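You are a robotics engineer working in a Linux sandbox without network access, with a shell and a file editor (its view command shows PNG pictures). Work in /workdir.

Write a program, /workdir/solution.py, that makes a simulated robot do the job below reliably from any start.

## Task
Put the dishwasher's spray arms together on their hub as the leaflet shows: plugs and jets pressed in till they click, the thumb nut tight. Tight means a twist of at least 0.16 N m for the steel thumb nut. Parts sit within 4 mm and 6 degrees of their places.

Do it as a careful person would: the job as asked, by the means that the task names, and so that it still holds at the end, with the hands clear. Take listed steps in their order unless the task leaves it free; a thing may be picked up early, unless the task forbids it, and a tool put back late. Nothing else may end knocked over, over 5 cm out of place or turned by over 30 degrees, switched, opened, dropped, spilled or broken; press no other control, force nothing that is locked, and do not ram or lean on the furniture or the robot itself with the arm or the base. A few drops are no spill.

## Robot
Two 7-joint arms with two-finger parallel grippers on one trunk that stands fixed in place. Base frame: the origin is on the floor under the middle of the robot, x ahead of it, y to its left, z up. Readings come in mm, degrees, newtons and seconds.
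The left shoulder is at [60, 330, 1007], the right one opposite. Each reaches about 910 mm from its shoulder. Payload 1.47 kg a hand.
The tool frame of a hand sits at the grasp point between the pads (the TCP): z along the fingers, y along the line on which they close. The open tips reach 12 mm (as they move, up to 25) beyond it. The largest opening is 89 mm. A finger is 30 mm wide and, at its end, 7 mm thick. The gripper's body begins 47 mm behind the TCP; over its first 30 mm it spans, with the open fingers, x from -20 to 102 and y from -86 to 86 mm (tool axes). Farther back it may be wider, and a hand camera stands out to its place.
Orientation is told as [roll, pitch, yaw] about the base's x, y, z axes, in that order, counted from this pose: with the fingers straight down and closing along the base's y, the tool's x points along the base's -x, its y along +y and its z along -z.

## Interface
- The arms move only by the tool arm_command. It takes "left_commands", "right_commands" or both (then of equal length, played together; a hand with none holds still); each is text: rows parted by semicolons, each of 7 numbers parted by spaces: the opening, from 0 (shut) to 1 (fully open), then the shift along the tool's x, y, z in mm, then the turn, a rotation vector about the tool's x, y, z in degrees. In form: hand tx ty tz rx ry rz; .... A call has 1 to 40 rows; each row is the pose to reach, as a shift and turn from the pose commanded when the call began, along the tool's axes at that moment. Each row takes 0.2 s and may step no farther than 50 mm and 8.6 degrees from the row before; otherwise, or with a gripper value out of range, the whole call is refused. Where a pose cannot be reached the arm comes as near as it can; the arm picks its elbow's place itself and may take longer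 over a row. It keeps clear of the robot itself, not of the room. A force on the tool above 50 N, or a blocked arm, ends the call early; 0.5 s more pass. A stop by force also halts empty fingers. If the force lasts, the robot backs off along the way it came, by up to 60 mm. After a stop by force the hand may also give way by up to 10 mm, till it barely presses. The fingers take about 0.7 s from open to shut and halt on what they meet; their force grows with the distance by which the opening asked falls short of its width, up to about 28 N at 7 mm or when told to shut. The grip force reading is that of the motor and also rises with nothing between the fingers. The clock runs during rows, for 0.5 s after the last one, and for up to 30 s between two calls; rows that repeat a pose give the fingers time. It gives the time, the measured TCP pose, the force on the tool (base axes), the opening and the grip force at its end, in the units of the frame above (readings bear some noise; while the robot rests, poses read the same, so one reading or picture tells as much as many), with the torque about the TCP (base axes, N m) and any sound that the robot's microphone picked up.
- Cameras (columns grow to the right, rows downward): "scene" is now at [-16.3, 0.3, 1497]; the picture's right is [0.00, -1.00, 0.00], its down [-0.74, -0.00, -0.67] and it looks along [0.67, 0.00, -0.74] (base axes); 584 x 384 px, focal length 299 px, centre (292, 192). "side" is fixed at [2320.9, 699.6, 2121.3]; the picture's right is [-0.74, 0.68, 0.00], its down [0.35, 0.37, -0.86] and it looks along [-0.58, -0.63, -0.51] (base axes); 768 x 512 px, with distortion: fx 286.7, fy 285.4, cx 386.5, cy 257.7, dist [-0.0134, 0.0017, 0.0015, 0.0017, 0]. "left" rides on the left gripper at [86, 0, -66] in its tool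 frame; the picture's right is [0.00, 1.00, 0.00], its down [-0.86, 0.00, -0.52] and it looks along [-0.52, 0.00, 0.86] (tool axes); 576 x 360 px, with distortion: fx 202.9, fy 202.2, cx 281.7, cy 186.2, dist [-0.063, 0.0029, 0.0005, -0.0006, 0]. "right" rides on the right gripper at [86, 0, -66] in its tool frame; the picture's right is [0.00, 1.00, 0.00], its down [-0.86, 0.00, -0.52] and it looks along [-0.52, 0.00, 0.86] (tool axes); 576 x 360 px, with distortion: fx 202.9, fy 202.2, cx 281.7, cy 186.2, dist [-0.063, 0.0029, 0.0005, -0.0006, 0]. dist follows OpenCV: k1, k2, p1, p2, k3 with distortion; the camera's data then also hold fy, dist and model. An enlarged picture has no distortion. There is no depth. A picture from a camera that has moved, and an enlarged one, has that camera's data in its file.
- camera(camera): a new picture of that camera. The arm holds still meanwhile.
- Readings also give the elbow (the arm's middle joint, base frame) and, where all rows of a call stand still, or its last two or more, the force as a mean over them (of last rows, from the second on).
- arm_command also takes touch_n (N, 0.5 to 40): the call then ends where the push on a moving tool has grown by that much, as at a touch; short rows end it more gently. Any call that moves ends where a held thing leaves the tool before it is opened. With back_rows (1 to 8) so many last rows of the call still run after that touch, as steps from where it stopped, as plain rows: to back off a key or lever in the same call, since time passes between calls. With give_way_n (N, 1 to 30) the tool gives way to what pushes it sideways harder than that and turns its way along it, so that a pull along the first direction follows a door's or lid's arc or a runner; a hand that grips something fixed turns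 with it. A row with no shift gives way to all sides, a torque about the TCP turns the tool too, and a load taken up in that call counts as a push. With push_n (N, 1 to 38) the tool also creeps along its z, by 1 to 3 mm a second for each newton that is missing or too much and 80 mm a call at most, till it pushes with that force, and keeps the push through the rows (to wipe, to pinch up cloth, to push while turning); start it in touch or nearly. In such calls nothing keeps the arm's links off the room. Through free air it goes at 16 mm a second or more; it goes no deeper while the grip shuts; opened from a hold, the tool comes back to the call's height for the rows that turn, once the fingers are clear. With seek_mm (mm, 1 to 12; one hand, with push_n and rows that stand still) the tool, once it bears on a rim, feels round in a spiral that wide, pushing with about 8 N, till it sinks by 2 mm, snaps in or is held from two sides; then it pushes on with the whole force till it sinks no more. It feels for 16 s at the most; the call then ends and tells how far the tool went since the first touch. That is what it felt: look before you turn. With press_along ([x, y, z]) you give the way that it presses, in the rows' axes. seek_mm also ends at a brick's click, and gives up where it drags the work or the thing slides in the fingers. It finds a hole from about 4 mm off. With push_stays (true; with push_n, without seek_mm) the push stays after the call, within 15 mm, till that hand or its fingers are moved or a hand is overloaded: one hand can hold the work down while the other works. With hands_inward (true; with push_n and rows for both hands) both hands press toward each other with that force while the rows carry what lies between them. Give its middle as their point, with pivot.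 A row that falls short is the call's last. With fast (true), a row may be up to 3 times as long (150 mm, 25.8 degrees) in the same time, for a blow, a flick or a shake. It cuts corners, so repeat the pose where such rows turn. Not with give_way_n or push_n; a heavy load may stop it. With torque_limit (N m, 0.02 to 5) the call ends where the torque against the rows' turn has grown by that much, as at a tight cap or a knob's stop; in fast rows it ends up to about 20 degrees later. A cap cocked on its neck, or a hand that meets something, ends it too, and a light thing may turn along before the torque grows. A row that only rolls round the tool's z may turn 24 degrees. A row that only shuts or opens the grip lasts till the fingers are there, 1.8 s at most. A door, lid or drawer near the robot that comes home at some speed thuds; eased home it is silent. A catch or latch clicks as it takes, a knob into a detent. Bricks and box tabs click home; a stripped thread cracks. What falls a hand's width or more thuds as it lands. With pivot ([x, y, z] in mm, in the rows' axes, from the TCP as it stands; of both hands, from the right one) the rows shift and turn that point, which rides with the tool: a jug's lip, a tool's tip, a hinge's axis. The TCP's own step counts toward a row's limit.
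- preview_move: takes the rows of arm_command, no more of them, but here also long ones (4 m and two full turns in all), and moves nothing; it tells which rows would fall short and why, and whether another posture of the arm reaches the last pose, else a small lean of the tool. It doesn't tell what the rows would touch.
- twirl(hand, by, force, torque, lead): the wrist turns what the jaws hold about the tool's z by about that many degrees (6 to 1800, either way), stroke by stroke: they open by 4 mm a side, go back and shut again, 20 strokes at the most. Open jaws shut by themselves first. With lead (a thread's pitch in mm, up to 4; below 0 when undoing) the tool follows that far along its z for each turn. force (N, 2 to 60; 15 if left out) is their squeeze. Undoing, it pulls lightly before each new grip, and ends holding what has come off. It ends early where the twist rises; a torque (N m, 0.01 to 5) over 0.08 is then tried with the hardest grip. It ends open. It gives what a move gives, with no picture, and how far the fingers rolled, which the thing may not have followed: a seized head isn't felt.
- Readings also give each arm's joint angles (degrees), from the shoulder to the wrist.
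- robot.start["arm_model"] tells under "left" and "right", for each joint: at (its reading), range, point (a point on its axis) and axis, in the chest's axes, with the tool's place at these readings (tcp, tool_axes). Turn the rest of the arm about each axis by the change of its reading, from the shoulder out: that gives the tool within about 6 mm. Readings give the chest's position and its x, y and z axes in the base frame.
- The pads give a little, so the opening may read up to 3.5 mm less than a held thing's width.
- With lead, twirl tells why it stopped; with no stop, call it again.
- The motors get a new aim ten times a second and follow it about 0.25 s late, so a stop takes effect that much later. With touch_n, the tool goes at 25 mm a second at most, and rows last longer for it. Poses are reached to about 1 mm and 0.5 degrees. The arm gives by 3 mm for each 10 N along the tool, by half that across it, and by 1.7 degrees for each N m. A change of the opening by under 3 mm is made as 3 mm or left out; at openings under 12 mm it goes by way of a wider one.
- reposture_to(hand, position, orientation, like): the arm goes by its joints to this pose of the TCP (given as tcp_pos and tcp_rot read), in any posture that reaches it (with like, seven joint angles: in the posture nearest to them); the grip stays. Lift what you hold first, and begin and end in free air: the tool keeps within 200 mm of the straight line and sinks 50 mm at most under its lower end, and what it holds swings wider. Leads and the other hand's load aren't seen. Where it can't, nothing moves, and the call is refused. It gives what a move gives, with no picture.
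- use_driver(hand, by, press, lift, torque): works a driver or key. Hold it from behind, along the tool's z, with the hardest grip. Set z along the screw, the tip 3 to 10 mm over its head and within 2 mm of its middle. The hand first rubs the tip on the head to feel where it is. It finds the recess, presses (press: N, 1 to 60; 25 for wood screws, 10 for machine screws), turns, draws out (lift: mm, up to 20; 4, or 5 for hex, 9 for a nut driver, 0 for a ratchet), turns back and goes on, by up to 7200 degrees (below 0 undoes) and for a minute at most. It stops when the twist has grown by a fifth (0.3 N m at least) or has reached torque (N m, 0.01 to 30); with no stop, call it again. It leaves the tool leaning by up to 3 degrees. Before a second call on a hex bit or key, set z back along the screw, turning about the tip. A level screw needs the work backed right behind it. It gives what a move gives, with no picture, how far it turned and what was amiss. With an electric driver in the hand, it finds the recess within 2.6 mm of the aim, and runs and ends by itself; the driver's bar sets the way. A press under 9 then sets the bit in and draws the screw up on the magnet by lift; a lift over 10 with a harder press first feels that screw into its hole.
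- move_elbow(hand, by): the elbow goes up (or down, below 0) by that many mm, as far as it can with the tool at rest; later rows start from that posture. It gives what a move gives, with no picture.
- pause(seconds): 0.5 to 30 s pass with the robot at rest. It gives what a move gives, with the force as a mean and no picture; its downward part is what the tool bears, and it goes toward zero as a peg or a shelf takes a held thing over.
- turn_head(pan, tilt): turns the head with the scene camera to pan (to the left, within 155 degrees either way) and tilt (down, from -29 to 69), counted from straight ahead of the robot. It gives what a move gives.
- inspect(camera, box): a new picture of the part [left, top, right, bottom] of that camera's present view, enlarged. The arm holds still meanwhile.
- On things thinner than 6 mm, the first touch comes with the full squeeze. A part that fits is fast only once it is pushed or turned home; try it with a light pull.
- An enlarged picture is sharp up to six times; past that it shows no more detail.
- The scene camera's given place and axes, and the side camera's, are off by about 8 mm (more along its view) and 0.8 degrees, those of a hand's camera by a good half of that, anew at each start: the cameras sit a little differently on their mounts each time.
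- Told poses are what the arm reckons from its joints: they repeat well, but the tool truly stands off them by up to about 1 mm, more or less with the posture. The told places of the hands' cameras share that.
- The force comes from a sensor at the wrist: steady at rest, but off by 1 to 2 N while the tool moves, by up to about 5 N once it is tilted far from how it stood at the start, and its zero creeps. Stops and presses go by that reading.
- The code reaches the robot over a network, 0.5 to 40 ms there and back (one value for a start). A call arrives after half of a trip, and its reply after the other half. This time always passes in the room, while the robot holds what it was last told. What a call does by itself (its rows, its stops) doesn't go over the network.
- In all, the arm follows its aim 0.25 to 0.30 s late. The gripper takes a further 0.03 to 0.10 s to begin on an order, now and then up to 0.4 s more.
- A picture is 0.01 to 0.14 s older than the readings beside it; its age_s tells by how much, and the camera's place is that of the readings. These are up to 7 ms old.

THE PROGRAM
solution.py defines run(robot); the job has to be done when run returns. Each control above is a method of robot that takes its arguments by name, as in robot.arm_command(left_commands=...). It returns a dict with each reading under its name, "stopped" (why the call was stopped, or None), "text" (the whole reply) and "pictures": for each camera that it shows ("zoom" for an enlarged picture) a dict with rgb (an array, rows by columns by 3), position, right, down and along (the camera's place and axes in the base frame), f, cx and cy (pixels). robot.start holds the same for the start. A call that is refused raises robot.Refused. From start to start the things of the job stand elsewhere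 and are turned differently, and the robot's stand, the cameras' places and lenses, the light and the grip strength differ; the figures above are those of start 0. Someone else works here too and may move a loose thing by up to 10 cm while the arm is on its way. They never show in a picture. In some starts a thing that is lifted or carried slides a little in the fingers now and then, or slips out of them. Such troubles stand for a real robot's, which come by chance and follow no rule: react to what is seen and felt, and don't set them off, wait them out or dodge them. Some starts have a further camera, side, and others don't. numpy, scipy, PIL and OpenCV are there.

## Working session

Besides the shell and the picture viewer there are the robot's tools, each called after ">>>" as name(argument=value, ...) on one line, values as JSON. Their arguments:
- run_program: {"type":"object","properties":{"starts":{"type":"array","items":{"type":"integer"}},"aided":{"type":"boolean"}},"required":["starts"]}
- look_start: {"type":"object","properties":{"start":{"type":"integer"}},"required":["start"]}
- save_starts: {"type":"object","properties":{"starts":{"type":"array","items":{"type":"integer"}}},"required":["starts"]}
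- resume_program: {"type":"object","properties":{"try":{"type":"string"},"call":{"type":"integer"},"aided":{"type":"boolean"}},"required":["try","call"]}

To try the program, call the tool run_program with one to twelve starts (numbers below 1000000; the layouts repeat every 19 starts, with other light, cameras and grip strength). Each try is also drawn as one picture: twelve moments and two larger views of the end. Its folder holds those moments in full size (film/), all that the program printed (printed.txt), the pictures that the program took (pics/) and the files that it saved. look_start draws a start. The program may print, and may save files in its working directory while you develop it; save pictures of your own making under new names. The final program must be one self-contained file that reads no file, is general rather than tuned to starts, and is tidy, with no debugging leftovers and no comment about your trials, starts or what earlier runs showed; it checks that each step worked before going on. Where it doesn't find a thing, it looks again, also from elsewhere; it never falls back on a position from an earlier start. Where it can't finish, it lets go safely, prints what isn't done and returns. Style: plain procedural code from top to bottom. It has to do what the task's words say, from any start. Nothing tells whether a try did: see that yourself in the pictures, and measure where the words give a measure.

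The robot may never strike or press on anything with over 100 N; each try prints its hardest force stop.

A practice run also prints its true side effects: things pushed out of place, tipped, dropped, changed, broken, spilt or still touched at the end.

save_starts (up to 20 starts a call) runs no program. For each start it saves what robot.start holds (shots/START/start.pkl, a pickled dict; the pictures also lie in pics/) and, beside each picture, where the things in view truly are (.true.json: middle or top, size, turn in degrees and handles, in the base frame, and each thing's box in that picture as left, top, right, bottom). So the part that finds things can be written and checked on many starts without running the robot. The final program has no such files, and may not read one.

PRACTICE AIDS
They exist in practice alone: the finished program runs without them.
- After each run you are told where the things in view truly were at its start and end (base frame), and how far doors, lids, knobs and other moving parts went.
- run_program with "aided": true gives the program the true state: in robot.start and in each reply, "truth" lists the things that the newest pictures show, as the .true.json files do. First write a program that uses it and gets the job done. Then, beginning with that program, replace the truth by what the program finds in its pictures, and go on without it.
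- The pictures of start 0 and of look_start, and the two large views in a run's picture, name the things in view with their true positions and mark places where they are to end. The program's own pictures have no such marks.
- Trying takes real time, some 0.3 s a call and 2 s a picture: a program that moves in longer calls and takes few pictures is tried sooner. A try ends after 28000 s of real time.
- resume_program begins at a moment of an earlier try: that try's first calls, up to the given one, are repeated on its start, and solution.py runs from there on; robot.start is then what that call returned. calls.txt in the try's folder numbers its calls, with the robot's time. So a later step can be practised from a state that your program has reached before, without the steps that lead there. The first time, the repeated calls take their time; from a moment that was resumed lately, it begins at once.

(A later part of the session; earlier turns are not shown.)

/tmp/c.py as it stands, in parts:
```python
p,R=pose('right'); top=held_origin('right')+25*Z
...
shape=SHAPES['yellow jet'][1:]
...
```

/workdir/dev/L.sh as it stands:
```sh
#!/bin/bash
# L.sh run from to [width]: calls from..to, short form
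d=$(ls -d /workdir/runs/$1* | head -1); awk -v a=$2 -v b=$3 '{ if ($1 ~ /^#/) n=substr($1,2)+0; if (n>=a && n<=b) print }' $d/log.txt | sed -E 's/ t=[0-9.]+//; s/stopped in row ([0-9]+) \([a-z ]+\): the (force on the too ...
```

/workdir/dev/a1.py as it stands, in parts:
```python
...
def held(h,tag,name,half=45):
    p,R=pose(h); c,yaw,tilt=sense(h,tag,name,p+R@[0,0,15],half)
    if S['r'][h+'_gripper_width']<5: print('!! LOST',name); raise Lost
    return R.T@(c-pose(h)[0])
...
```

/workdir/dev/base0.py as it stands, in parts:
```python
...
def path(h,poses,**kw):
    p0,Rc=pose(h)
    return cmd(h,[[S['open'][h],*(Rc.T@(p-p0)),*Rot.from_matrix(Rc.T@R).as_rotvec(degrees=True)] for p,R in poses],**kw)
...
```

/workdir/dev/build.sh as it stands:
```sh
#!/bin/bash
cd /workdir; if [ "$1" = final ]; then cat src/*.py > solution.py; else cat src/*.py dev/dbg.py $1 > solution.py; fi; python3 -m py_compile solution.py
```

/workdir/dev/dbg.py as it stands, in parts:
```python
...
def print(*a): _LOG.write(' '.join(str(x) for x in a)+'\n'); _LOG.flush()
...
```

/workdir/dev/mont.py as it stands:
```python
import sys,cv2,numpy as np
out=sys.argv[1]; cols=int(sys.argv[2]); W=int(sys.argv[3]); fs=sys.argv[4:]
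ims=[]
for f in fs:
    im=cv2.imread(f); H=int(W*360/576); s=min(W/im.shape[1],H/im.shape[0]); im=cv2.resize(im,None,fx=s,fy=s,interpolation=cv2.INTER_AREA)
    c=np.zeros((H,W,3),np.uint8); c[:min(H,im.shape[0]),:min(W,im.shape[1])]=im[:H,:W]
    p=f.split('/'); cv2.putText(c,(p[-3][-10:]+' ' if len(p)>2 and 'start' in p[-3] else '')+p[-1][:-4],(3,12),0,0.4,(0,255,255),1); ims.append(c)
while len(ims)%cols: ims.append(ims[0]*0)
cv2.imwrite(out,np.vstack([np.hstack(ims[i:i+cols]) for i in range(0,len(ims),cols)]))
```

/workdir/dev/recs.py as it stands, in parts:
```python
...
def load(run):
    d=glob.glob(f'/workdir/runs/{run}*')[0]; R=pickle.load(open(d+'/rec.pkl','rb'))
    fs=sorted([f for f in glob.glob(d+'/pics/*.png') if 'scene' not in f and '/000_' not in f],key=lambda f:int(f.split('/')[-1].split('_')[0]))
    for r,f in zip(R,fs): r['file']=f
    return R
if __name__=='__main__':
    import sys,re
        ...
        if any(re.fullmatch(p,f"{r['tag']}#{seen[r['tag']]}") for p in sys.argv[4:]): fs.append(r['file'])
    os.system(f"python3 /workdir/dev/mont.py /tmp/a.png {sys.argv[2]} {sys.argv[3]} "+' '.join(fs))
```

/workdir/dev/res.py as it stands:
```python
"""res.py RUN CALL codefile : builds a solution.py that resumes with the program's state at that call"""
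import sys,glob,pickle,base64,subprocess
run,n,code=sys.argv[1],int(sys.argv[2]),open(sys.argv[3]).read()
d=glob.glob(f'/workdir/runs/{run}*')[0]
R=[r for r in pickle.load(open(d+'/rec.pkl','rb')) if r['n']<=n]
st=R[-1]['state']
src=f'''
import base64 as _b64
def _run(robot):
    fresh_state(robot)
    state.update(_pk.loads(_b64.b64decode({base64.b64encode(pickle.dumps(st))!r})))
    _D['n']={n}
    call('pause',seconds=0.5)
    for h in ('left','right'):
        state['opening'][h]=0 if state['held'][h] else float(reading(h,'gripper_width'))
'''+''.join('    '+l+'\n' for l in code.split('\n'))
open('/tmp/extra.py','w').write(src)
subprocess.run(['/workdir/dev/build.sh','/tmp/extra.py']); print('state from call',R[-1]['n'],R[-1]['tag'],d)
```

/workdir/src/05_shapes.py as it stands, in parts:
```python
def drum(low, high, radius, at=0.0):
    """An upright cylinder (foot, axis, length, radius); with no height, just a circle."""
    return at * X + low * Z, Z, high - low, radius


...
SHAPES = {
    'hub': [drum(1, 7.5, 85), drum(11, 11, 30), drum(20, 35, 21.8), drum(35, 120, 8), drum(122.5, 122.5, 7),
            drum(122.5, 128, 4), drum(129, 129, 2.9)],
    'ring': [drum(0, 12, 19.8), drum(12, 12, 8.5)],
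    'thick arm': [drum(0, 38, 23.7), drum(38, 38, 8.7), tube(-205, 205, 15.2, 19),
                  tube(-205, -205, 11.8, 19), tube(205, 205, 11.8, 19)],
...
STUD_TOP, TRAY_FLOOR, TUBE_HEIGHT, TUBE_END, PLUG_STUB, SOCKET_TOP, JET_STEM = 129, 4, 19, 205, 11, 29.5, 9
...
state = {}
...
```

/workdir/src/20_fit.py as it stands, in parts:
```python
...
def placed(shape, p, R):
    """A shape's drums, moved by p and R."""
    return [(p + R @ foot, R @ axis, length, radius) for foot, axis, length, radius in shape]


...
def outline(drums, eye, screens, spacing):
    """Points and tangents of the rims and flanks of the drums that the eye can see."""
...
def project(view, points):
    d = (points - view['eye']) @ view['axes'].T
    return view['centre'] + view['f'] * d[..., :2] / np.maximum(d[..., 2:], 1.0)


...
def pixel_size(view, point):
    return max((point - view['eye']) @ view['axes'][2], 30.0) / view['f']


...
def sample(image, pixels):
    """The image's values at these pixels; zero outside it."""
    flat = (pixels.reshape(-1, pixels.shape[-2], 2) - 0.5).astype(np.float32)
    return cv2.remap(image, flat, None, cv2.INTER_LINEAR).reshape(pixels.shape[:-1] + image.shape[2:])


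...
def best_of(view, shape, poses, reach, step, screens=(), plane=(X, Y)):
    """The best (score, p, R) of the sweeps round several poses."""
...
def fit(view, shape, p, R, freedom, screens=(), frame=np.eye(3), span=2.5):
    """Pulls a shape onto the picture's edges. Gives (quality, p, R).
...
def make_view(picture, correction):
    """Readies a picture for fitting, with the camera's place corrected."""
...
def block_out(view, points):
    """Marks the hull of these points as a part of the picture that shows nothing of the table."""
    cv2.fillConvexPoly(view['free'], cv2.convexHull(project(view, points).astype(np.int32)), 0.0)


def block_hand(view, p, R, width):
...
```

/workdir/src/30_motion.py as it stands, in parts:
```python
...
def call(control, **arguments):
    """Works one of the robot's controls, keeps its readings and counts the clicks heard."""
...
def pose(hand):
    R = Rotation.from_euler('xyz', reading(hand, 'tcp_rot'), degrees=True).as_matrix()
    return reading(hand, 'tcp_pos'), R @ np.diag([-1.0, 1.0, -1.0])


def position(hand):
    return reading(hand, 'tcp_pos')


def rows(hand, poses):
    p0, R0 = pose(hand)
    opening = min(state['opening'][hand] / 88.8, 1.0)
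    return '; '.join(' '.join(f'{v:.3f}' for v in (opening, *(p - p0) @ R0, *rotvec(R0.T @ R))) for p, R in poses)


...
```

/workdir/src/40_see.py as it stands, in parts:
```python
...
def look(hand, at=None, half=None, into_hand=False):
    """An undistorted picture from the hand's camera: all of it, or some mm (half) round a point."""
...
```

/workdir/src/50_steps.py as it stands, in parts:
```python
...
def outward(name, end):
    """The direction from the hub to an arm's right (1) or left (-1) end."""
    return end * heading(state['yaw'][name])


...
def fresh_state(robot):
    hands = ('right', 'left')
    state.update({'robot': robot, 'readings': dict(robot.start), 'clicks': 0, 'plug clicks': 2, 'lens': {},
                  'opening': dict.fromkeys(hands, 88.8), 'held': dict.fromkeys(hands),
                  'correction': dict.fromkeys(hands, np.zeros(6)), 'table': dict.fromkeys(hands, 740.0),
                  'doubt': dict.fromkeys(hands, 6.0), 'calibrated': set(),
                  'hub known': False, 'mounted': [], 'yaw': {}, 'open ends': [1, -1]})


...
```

```bash
cd /workdir; J=1 dev/L.sh 022_start18 40 75 200 | cut -c1-190; dev/L.sh 022_start10 205 222 130
```

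```text
  #40 l p=596.2 195.9 888.2 r=-0.1 15.4 104.8 F=0 0 0 w=88.9 j=-23 20 35 113 4 45 -68  
  #42 l p=576.9 191.7 886.2 r=0.1 21.8 165.3 F=0.1 -0.2 0.2 w=88.9 j=-8 8 22 131 -7 20 6  
  #44 l p=592.7 178.1 888.9 r=-0.2 15 -135 F=0 0.1 0.3 w=88.9 j=10 17 12 111 -23 48 80  
> 21 calibrate left thick arm q=[0.85, 0.85, 0.85, 0.75, 0.9, 0.84, 0.85] [-1.74, 0.23, 1.25, 0.11, -0.19, 0.01] table=740.2
== the bearing ring # 45 cpu 3
  #46 l p=592.6 177.7 930.6 r=0 15.1 -135 F=0.4 -0.3 0.1 w=88.9 j=9 14 12 108 -21 54 78  
  #47 l p=569.8 200.3 1010.1 r=-0.1 33.2 179.9 F=0 -0.3 -0.1 w=88.9 j=7 -10 8 133 -17 25 29  
  #48 l p=570.1 200.7 1010.1 r=0.3 32.8 -179.8 F=0.2 0.1 -0.2 w=88.9 j=7 -9 8 133 -16 26 28  
> 24 see_hub left 10 q=[0.65, 0.72] True [768.1 185.1 739.3] err=[ 0.1  0.1 -1.2] tyaw=-98.0 tilt=0
> 24 place_for_hub  q=[] [732.  85.   0.]
  #52 l p=716.9 194.6 968.8 r=-0.1 39.8 168.3 F=-0.1 -0.4 0.2 w=45.5 j=2 18 10 111 -11 11 8  
  #53 l p=717.6 195.7 968.6 r=-0.1 39.9 168.3 F=0.1 0 0 w=45.5 j=2 19 10 111 -11 11 8  
> 26 see_hub left q=[0.66, 0.77] True [768.3 184.8 739.6] err=[ 0.3 -0.2 -0.9] tyaw=-98.0 tilt=0
  #56 l p=745.8 189.3 872.7 r=0.2 40.1 168.6 F=0.1 -0.3 -0.3 w=45.5 j=6 33 4 106 -18 0 15  
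  #57 l p=761.5 186.6 821.2 r=0.2 40.2 168.6 F=0.2 0.4 0 w=45.5 j=8 42 1 102 -18 -4 15  
  #58 l p=761.4 186.6 821.1 r=0.2 40.2 168.6 F=0 0 -0.1 w=0.0 j=8 42 1 102 -18 -4 15  
  #59 l p=761.4 186.6 821.1 r=0.2 40.2 168.6 F=-0.1 -0.1 0.3 w=45.5 j=8 42 1 102 -18 -4 15  
  #60 l p=717.1 194.8 969 r=-0.2 40.1 168.4 F=-0.2 0 0.3 w=45.5 j=0 19 11 111 -13 10 10  
the bearing ring: the fingers did not close on the hub
  #61 l p=570.1 199.8 1010.5 r=0 32.9 -179.9 F=0.2 0.2 0 w=88.9 j=7 -9 9 132 -17 26 29  
  #62 l p=569.5 200.6 1009.4 r=0 32.8 -180 F=0 0 -0.1 w=88.9 j=7 -9 9 133 -17 26 29  
!! moved spray arm hub [768.0, 185.0, 805.0] [758.0, 264.0, 805.0] -112.0
> 29 see_hub left 10 q=[0.65, 0.69] True [758.6 263.9 738.7] err=[ 0.6 -0.1 -1.8] tyaw=-112.0 tilt=0
> 29 place_for_hub  q=[] [732.  90.   0.]
  #66 l p=707.8 267.9 969.9 r=0.2 40.4 174.5 F=0 0.1 0.2 w=46.0 j=-2 15 8 117 -6 8 5  
  #67 l p=706.5 269.3 969.1 r=-0.2 40 174.7 F=-0.1 0.1 -0.1 w=46.0 j=-1 15 6 117 -8 9 6  
> 31 see_hub left q=[0.67, 0.76] True [758.5 263.6 739.8] err=[ 0.5 -0.4 -0.7] tyaw=-112.0 tilt=0
  #70 l p=736 265.6 872.8 r=-0.2 39.9 174.2 F=-0.2 0.1 0.1 w=46.0 j=3 30 2 112 -11 -2 9  
  #71 l p=751.2 264.5 820.8 r=0.2 40.1 174.6 F=0.4 -0.2 0 w=46.0 j=4 39 0 108 -10 -7 9  
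  #72 l p=751.3 265.1 820.7 r=0.1 40.2 174.9 F=-0.2 0.9 0 w=16.1 j=5 39 -1 108 -10 -7 9  
  #73 l p=749.6 99 812 r=-0.4 39.4 175.1 F=0.1 8.1 -1.7 w=15.6 j=36 46 -20 97 -2 1 24  
  #74 l p=727.1 89.4 811.8 r=-0.6 39.8 174.8 F=5.5 5.6 -3.7 w=16.1 j=41 44 -23 102 -2 -1 26  
  #75 l p=727.2 89.4 811.8 r=-0.5 39.5 174.8 F=-0.9 4.6 -0.3 w=16.1 j=41 44 -22 102 -2 -1 26  
  #205 r p=876.9 -147.9 817 r=45.3 4.5 -54.9 F=1 0.3 -0.9 w=0.0 
  #206 r p=871.6 -137.5 817.5 r=45 4.1 -55 F=1 0.1 -0.6 w=0.0 
  #207 r p=867.5 -130.9 817.5 r=45 4.1 -55 F=1 0 -0.7 w=0.0 
  #208 l p=586.7 359.2 929.9 r=-0.1 24.9 121.5 F=0.1 -0.4 -0.3 w=39.6 
  #209 l p=586.1 358 889.3 r=-0.1 25 121.6 F=-0.3 0.1 -0.1 w=39.6 
> 66 see_end left -1 True q=[0.65] [645.5 266.5 806.3] yaw=-59.1 err=[-0.9  0.8  0.3] tyaw=-59.0
  #211 l p=586.1 358 889.3 r=-0.1 25 121.6 F=-0.3 0.1 0.2 w=0.0 
  #212 l p=609.5 325.3 820 r=0 24.9 121.2 F=-0.4 0.2 0.2 w=0.0 
  #213 l p=615.8 314 819.1 r=0.4 25.3 121.9 F=-0.5 0.1 0.1 w=0.0 
  #214 l p=620.9 308.7 820.2 r=0 24.8 121.3 F=-0.3 0.2 0 w=0.0 
  #215 r p=863.7 -123 818.2 r=45 4.1 -55 F=1.8 -0.9 -1 w=0.0 STOP7 force on the tool changed
  #216 l p=624 303.7 819.9 r=0 24.8 121.3 F=-0.9 0.4 0.2 w=0.0 STOP6 force on the tool changed
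  #217 arm_command REFUSED give rows for one hand, or as many for the one as for the other
pressing the plugs: give rows for one hand, or as many for the one as for the other
  #218 r p=863.4 -122.7 926.9 r=45 4.2 -55 F=1.2 0.2 -1 w=0.0 
  #219 r p=839.1 -187.6 929.2 r=45 4.2 -55 F=1 -0.1 -0.6 w=40.0 
  #220 r p=838.2 -189.4 871.7 r=45.5 4.3 -54.9 F=1 -0.2 -0.6 w=40.0 
> 67 see_end right 1 True q=[0.32] [857.7 -86.4 804.1] yaw=-58.9 err=[ 1.1 -0.7 -1.9] tyaw=-59.0
  #222 r p=838.2 -189.3 871.7 r=45.5 4.3 -54.9 F=1 -0.2 -0.6 w=0.0 
```

```bash
cd /workdir; cat dev/recs.py; cat > dev/off.py <<'E'
import glob,sys,numpy as np,cv2
sys.path.insert(0,'/workdir/dev')
from recs import load
np.set_printoptions(suppress=True,precision=2,linewidth=200)
for f in sorted(glob.glob('/workdir/src/*.py')): exec(open(f).read())
def V(r):
    pic=dict(r['cam'],rgb=cv2.imread(r['file'])[:,:,::-1].copy()); h=r['h']; st=r['state']
    v=make_view(pic,st['correction'][h]); p,R=r['pose']
    if not r['into']:
        block_hand(v,p,R,r['w']); held=st['held'][h]
        for foot,axis,length,radius in (placed(SHAPES[held['name']],p+R@held['p'],R@held['R']) if held else []):
            pts=outline([(foot-1.5*axis,axis,length+3,radius+1.5)],v['eye'],(),4)[0]
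            block_out(v,pts[(pts-v['eye'])@v['axes'][2]>10])
    return v
def draw(v,items,text='',gain=1.0):
    im=np.ascontiguousarray(np.clip(v['rgb'][:,:,::-1]*gain,0,255).astype(np.uint8))
    for k,(shape,p,R,*scr) in enumerate(items):
        pts,_=outline(placed(shape,p,R),v['eye'],scr[0] if scr else (),8*pixel_size(v,p))
        for u in project(v,pts): cv2.circle(im,(int(u[0]),int(u[1])),1,[(0,0,255),(0,255,255),(255,0,255)][k%3],-1)
    cv2.putText(im,text,(5,im.shape[0]//14),0,im.shape[0]/520,(0,255,255),2); return im
def sheet(ims,cols=3,W=500,out='/tmp/m.png'):
    H=W*360//576; ims=[cv2.resize(i,(W,H),interpolation=cv2.INTER_AREA) for i in ims]
    while len(ims)%cols: ims.append(ims[0]*0)
    cv2.imwrite(out,np.vstack([np.hstack(ims[i:i+cols]) for i in range(0,len(ims),cols)]))
def TR(r,key): return [t for t in r['truth'] if key in t['name']]
def shown(r,i,gain=1.0):
    f=r['fits']; b=[max(f,key=lambda x:x['q'])] if f else []
    return draw(V(r),[(x['shape'],x['p'],x['R'],x['screens']) for x in b],f"{i} {r['tag']} {r['h'][0]} "+' '.join(f"{x['q']:.2f}" for x in f),gain)
if __name__=='__main__':
    ims=[]
    for a in sys.argv[2:]:
        run,idx=a.split(':'); R=load(run)
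        ims+=[shown(R[int(i)],i) for i in idx.split(',')]
    c=int(sys.argv[1]); sheet(ims,c,min(1500//c,700))
E
grep -h 'see_end.*True' runs/02[12]*/log.txt | cut -c1-120
```

```text
import pickle,glob,numpy as np,cv2,os
def load(run):
    d=glob.glob(f'/workdir/runs/{run}*')[0]; R=pickle.load(open(d+'/rec.pkl','rb'))
    fs=sorted([f for f in glob.glob(d+'/pics/*.png') if 'scene' not in f and '/000_' not in f],key=lambda f:int(f.split('/')[-1].split('_')[0]))
    for r,f in zip(R,fs): r['file']=f
    return R
if __name__=='__main__':
    import sys,re
    R=load(sys.argv[1]); seen={}; fs=[]
    for r in R:
        seen[r['tag']]=seen.get(r['tag'],0)+1
        if any(re.fullmatch(p,f"{r['tag']}#{seen[r['tag']]}") for p in sys.argv[4:]): fs.append(r['file'])
    os.system(f"python3 /workdir/dev/mont.py /tmp/a.png {sys.argv[2]} {sys.argv[3]} "+' '.join(fs))
> 61 see_end right 1 True q=[0.46] [ 854.1 -119.4  803.9] yaw=-61.4 err=[-0.3 -0.1 -2.1] tyaw=-61.0
> 62 see_end left -1 True q=[0.67] [656.5 240.5 805.6] yaw=-61.1 err=[ 0.8  1.2 -0.4] tyaw=-61.0
> 65 see_end right 1 True q=[0.6] [859.1 -86.1 803.8] yaw=-58.5 err=[ 1.5 -0.4 -2.2] tyaw=-59.0
> 66 see_end left -1 True q=[0.65] [645.5 266.5 806.3] yaw=-59.1 err=[-0.9  0.8  0.3] tyaw=-59.0
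> 67 see_end right 1 True q=[0.32] [857.7 -86.4 804.1] yaw=-58.9 err=[ 1.1 -0.7 -1.9] tyaw=-59.0
> 68 see_end left -1 True q=[0.64] [644.8 266.1 806.2] yaw=-58.8 err=[-0.7  0.3  0.2] tyaw=-59.0
> 69 see_end right 1 True q=[0.42] [858.  -89.1 804.4] yaw=-59.2 err=[ 1.5 -3.4 -1.6] tyaw=-59.0
> 70 see_end left -1 True q=[0.63] [645.5 266.7 806.2] yaw=-59.1 err=[0.1 1.  0.2] tyaw=-59.0
> 71 see_end right 1 True q=[0.63] [839.4 -85.9 803.1] yaw=-57.7 err=[ 1.7 -0.  -2.9] tyaw=-58.0
> 72 see_end left -1 True q=[0.67] [620.5 262.7 805.6] yaw=-58.0 err=[ 0.1  0.8 -0.4] tyaw=-58.0
> 66 see_end right 1 True q=[0.72] [851.  -88.5 803.6] yaw=-59.5 err=[-1.6 -1.8 -2.4] tyaw=-59.0
> 67 see_end left -1 True q=[0.64] [642.3 266.9 806. ] yaw=-59.6 err=[ 0.8  2.2 -0. ] tyaw=-59.0
> 69 see_end right 1 True q=[0.64] [858.7 -89.  804.2] yaw=-58.6 err=[ 1.1  0.7 -1.8] tyaw=-59.0
> 70 see_end left -1 True q=[0.64] [644.3 261.5 805.7] yaw=-58.5 err=[-2.1 -0.2 -0.3] tyaw=-59.0
```

```bash
cd /workdir; python3 dev/off.py 3 022_start10:65,66,67,69,114,115,119,123,122
```

```text
(no output)
```

View /tmp/m.png

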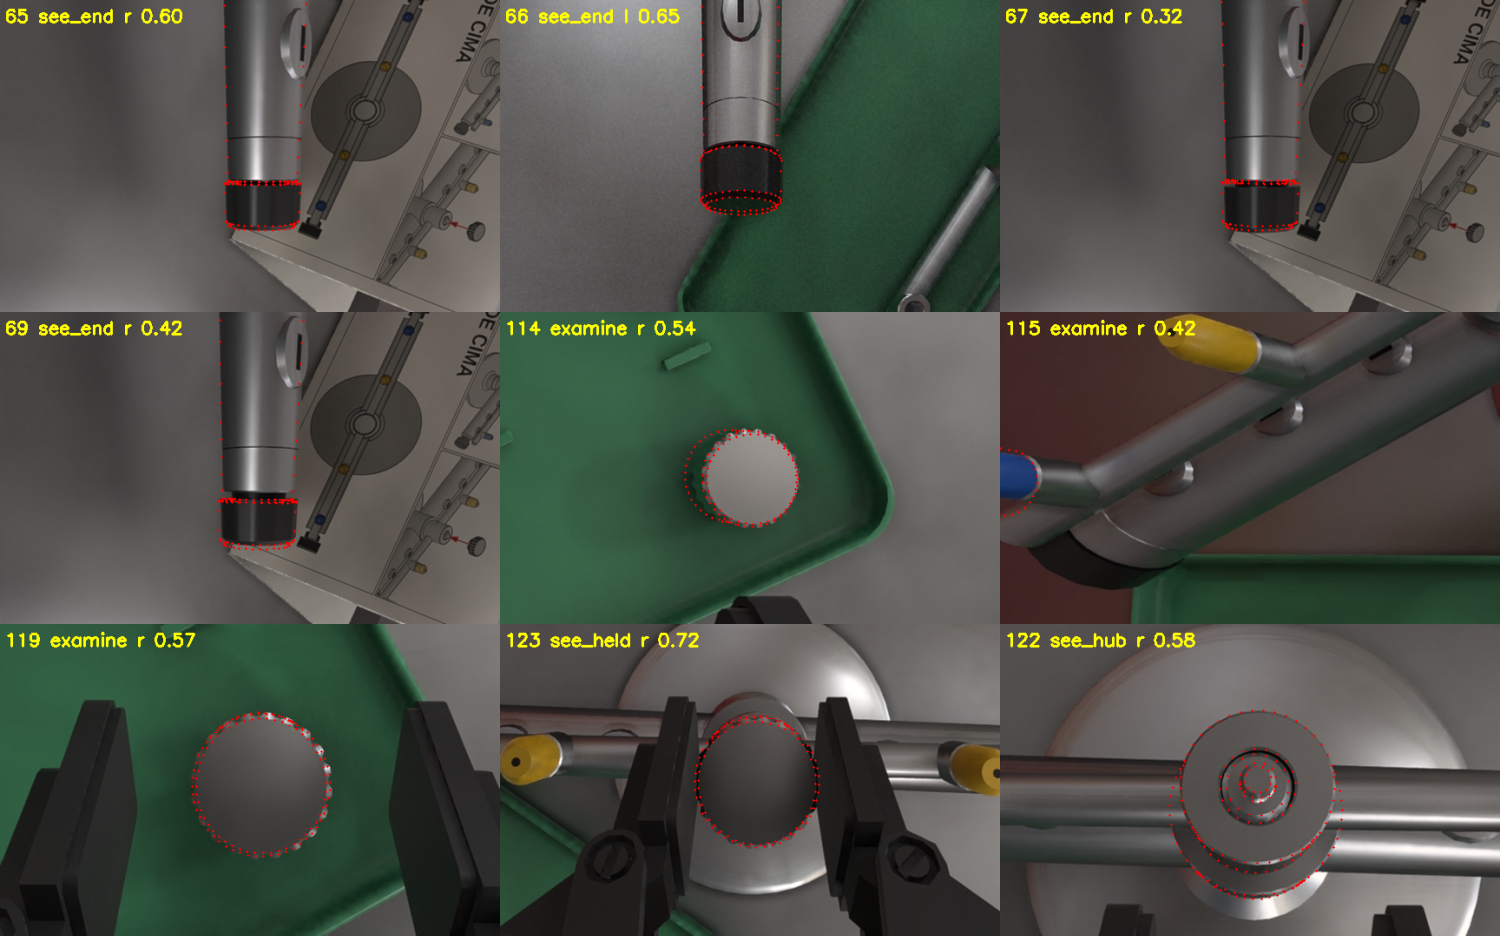

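```bash
cd /workdir; cat > /tmp/c.py <<'E'
state['opening']={'left':0,'right':0}
for f,n in ((24,10),(31,10),(38,12)):
    r=call('arm_command',**{h+'_commands':rows(h,[pose(h)]*n) for h in ('left','right')},push_n=f,hands_inward=True)
    print(r['text'][-600:].replace('\n',' // ')[-260:])
out=outward('thick arm',1)
call('arm_command',**{h+'_commands':rows(h,[(position(h)+k*8*e*out,pose(h)[1]) for k in range(1,9)]) for h,e in (('left',-1),('right',1))})
look('left',position('left'),100)
E
python3 dev/res.py 022_start10 216 /tmp/c.py
```

```text
state from call 210 see_end /workdir/runs/022_start10
```

>>> resume_program(try="022_start10", call=216, aided=true)

```text
start 10: the program ran to its end; ended at 282 s after 6 calls; force stops 0; side effects: none; picture: runs/026_start10/film.png
truly, at the start (base frame, mm): spray arm hub middle [774.0, 89.0, 805.0], turned -83.0 degrees; bearing ring middle [554.0, -294.0, 750.0], turned 24.0 degrees; thick wash arm middle [607.0, 103.0, 763.0], turned -90.0 degrees; thin rinse arm middle [537.0, 104.0, 762.0], turned -90.0 degrees; end plug middle [611.0, -271.0, 761.0], turned 24.0 degrees; end plug middle [640.0, -334.0, 761.0], turned -156.0 degrees; blue rinse jet middle [669.0, -244.0, 758.0], turned 24.0 degrees; blue rinse jet middle [748.0, -285.0, 758.0], turned 24.0 degrees; yellow rinse jet middle [697.0, -308.0, 758.0], turned 24.0 degrees; yellow rinse jet middle [719.0, -222.0, 758.0], turned 24.0 degrees; steel thumb nut middle [584.0, -362.0, 753.0], turned 24.0 degrees; jet tray middle [656.0, -289.0, 747.0], turned -66.0 degrees; spray arm tray middle [573.0, 104.0, 747.0], turned -90.0 degrees
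truly, at the end (base frame, mm): spray arm hub middle [751.0, 90.0, 805.0], turned -81.0 degrees; bearing ring middle [751.0, 90.0, 781.0], turned 50.0 degrees; thick wash arm middle [752.0, 90.0, 806.0], turned -60.0 degrees; thin rinse arm middle [537.0, 104.0, 762.0], turned -90.0 degrees; end plug middle [649.0, 271.0, 806.0], turned -150.0 degrees; end plug middle [855.0, -92.0, 806.0], turned 30.0 degrees; blue rinse jet middle [669.0, -244.0, 758.0], turned 24.0 degrees; blue rinse jet middle [748.0, -285.0, 758.0], turned 24.0 degrees; yellow rinse jet middle [698.0, -308.0, 758.0], turned 24.0 degrees; yellow rinse jet middle [719.0, -222.0, 758.0], turned 24.0 degrees; steel thumb nut middle [585.0, -361.0, 753.0], turned 24.0 degrees; spray arm tray middle [573.0, 104.0, 747.0], turned -90.0 degrees; jet tray middle [656.0, -289.0, 747.0], turned -66.0 degrees; leaflet middle [1022.0, 101.0, 873.0], turned -95.0 degrees
```

```bash
cd /workdir; T=1 dev/L.sh 026 0 999 300
```

```text
  #218 l p=628.9 303.5 818.3 r=0.1 23.2 122.6 F=-17.1 21.1 2 T=0.32 0.19 -0.06 w=0.0 heard: snap, snap
  #218 r p=859.6 -123.8 821.4 r=45.1 2.8 -56.8 F=8.4 -19.9 0.2 T=-0.22 -0.04 -0.15 w=0.0 heard: snap, snap
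ool's z of: [80.0, -280.0] // right joints allow a turn about the tool's z of: [330.0, -80.0] // chest position: [-0.4, -0.2, 1006.8] // chest axes: [[1.0, 0.0, 0.0003], [0.0, 1.0, 0.0], [-0.0003, 0.0, 1.0]] // head pan, tilt: [-4.5, 48.4] // heard: snap, snap
  #219 l p=629.6 303.7 816.9 r=0.3 22.6 123.1 F=-22.9 28 2.5 T=0.42 0.3 -0.1 w=0.0 
  #219 r p=858.1 -124.3 823.3 r=45.1 2.5 -57.3 F=9 -25.4 0.8 T=-0.3 -0.05 -0.21 w=0.0 
ow a turn about the tool's z of: [80.0, -280.0] // right joints allow a turn about the tool's z of: [330.0, -80.0] // chest position: [-0.5, -0.2, 1006.8] // chest axes: [[1.0, 0.0, 0.0004], [0.0, 1.0, 0.0], [-0.0004, 0.0, 1.0]] // head pan, tilt: [-4.5, 48.4]
  #220 l p=630.8 304.9 816.9 r=0.3 22.1 123.4 F=-0.7 0.8 0.4 T=-0.04 -0.02 -0.01 w=0.0 stopped in row 12 (right hand): the arm was blocked; the commanded pose is now the measured one
  #220 r p=856.9 -125.1 823.4 r=45.1 2 -57.8 F=1.7 -1.1 -0.6 T=0.02 0.06 0.05 w=0.0 stopped in row 12 (right hand): the arm was blocked; the commanded pose is now the measured one
.0] // chest position: [-0.1, -0.2, 1006.8] // chest axes: [[1.0, 0.0, 0.0], [0.0, 1.0, 0.0], [0.0, 0.0, 1.0]] // head pan, tilt: [-4.5, 48.4] // stops so far: 1 // stopped in row 12 (right hand): the arm was blocked; the commanded pose is now the measured one
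  #221 l p=597.6 358.7 816.5 r=0.3 22.2 123.4 F=-0.2 0.3 0 T=-0.04 -0.04 0 w=0.0 
  #221 r p=890.5 -178.9 823.7 r=45.1 2.2 -57.8 F=1.2 -0.2 -0.6 T=0.06 0.06 0.09 w=0.0 
== end # 222 cpu 1
```

```bash
cd /workdir; cat > /tmp/t.py <<'E'
exec(open('/workdir/dev/off.py').read().split("if __name__")[0])
for run in ['021','022_start3','022_start9','022_start10','022_start18']:
    R=load(run); out=[]
    for i,r in enumerate(R):
        if r['tag']=='slide_on': out.append(f"seat {r['fits'][0]['q']:.2f} dz={r['fits'][0]['p'][2]-r['fits'][0]['p0'][2]:.1f}")
        if r['tag']=='see_end':
            v=V(r); f=r['fits'][0]; pl=len(f['shape'])>2
            shape=[drum(-150,5,15.2)]+placed(SHAPES['plug'],(1-PLUG_STUB)*Z,np.eye(3))
            _,p,Q=best_of(v,shape,[(f['p'],f['R'])],6,1.5)
            q1,p,Q=fit(v,shape,p,Q,[2,2,1,0,0,0.5],span=2.0)
            b=v['rgb'].max(2).astype(np.float32)
            g=lambda hs:np.median(sample(b,project(v,np.array([p+Q@[0,s,h] for h in hs for s in (-10,-5,0,5,10)]))))
            out.append(f"{r['h'][0]} {'PLUG' if pl else 'open'} {f['q']:.2f} {q1:.2f} head={g([6,9,12]):.0f} tube={g([-40,-30,-20]):.0f} dark={np.percentile(b[v['free']>0],2):.0f}")
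    print(run,*out,sep='\n   ')
E
python3 /tmp/t.py
```

```text
021
   seat 0.76 dz=-0.1
   seat 0.70 dz=-1.6
   r open 0.68 0.35 head=82 tube=93 dark=56
   r open 0.65 0.24 head=90 tube=100 dark=25
   r PLUG 0.46 0.59 head=45 tube=106 dark=44
   l PLUG 0.67 0.67 head=34 tube=135 dark=29
   seat 0.73 dz=-1.7
022_start3
   seat 0.75 dz=0.9
   seat 0.69 dz=-2.0
   r open 0.77 0.31 head=91 tube=69 dark=33
   r open 0.63 0.23 head=81 tube=124 dark=29
   r PLUG 0.72 0.75 head=25 tube=71 dark=28
   l PLUG 0.64 0.67 head=43 tube=144 dark=37
   seat 0.72 dz=-1.4
022_start9
   seat 0.80 dz=0.1
   seat 0.68 dz=-0.9
   r open 0.65 0.31 head=79 tube=77 dark=27
   r open 0.62 0.25 head=80 tube=125 dark=26
   r PLUG 0.64 0.74 head=29 tube=78 dark=25
   l PLUG 0.64 0.64 head=28 tube=106 dark=23
   seat 0.70 dz=-0.2
022_start10
   seat 0.77 dz=-1.2
   seat 0.72 dz=-0.6
   r open 0.83 0.44 head=132 tube=96 dark=45
   r open 0.58 0.19 head=90 tube=132 dark=33
   r PLUG 0.60 0.73 head=38 tube=91 dark=39
   l PLUG 0.65 0.64 head=33 tube=126 dark=31
   r PLUG 0.32 0.71 head=32 tube=81 dark=33
   l PLUG 0.64 0.64 head=31 tube=122 dark=29
   r PLUG 0.42 0.71 head=37 tube=85 dark=35
   l PLUG 0.63 0.64 head=30 tube=114 dark=27
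   seat 0.72 dz=-1.3
022_start18
   seat 0.82 dz=-0.2
   seat 0.67 dz=1.5
   r open 0.64 0.31 head=87 tube=98 dark=44
   r open 0.60 0.26 head=78 tube=119 dark=39
   r PLUG 0.63 0.70 head=40 tube=102 dark=37
   l PLUG 0.67 0.69 head=37 tube=135 dark=31
   seat 0.75 dz=1.4
```

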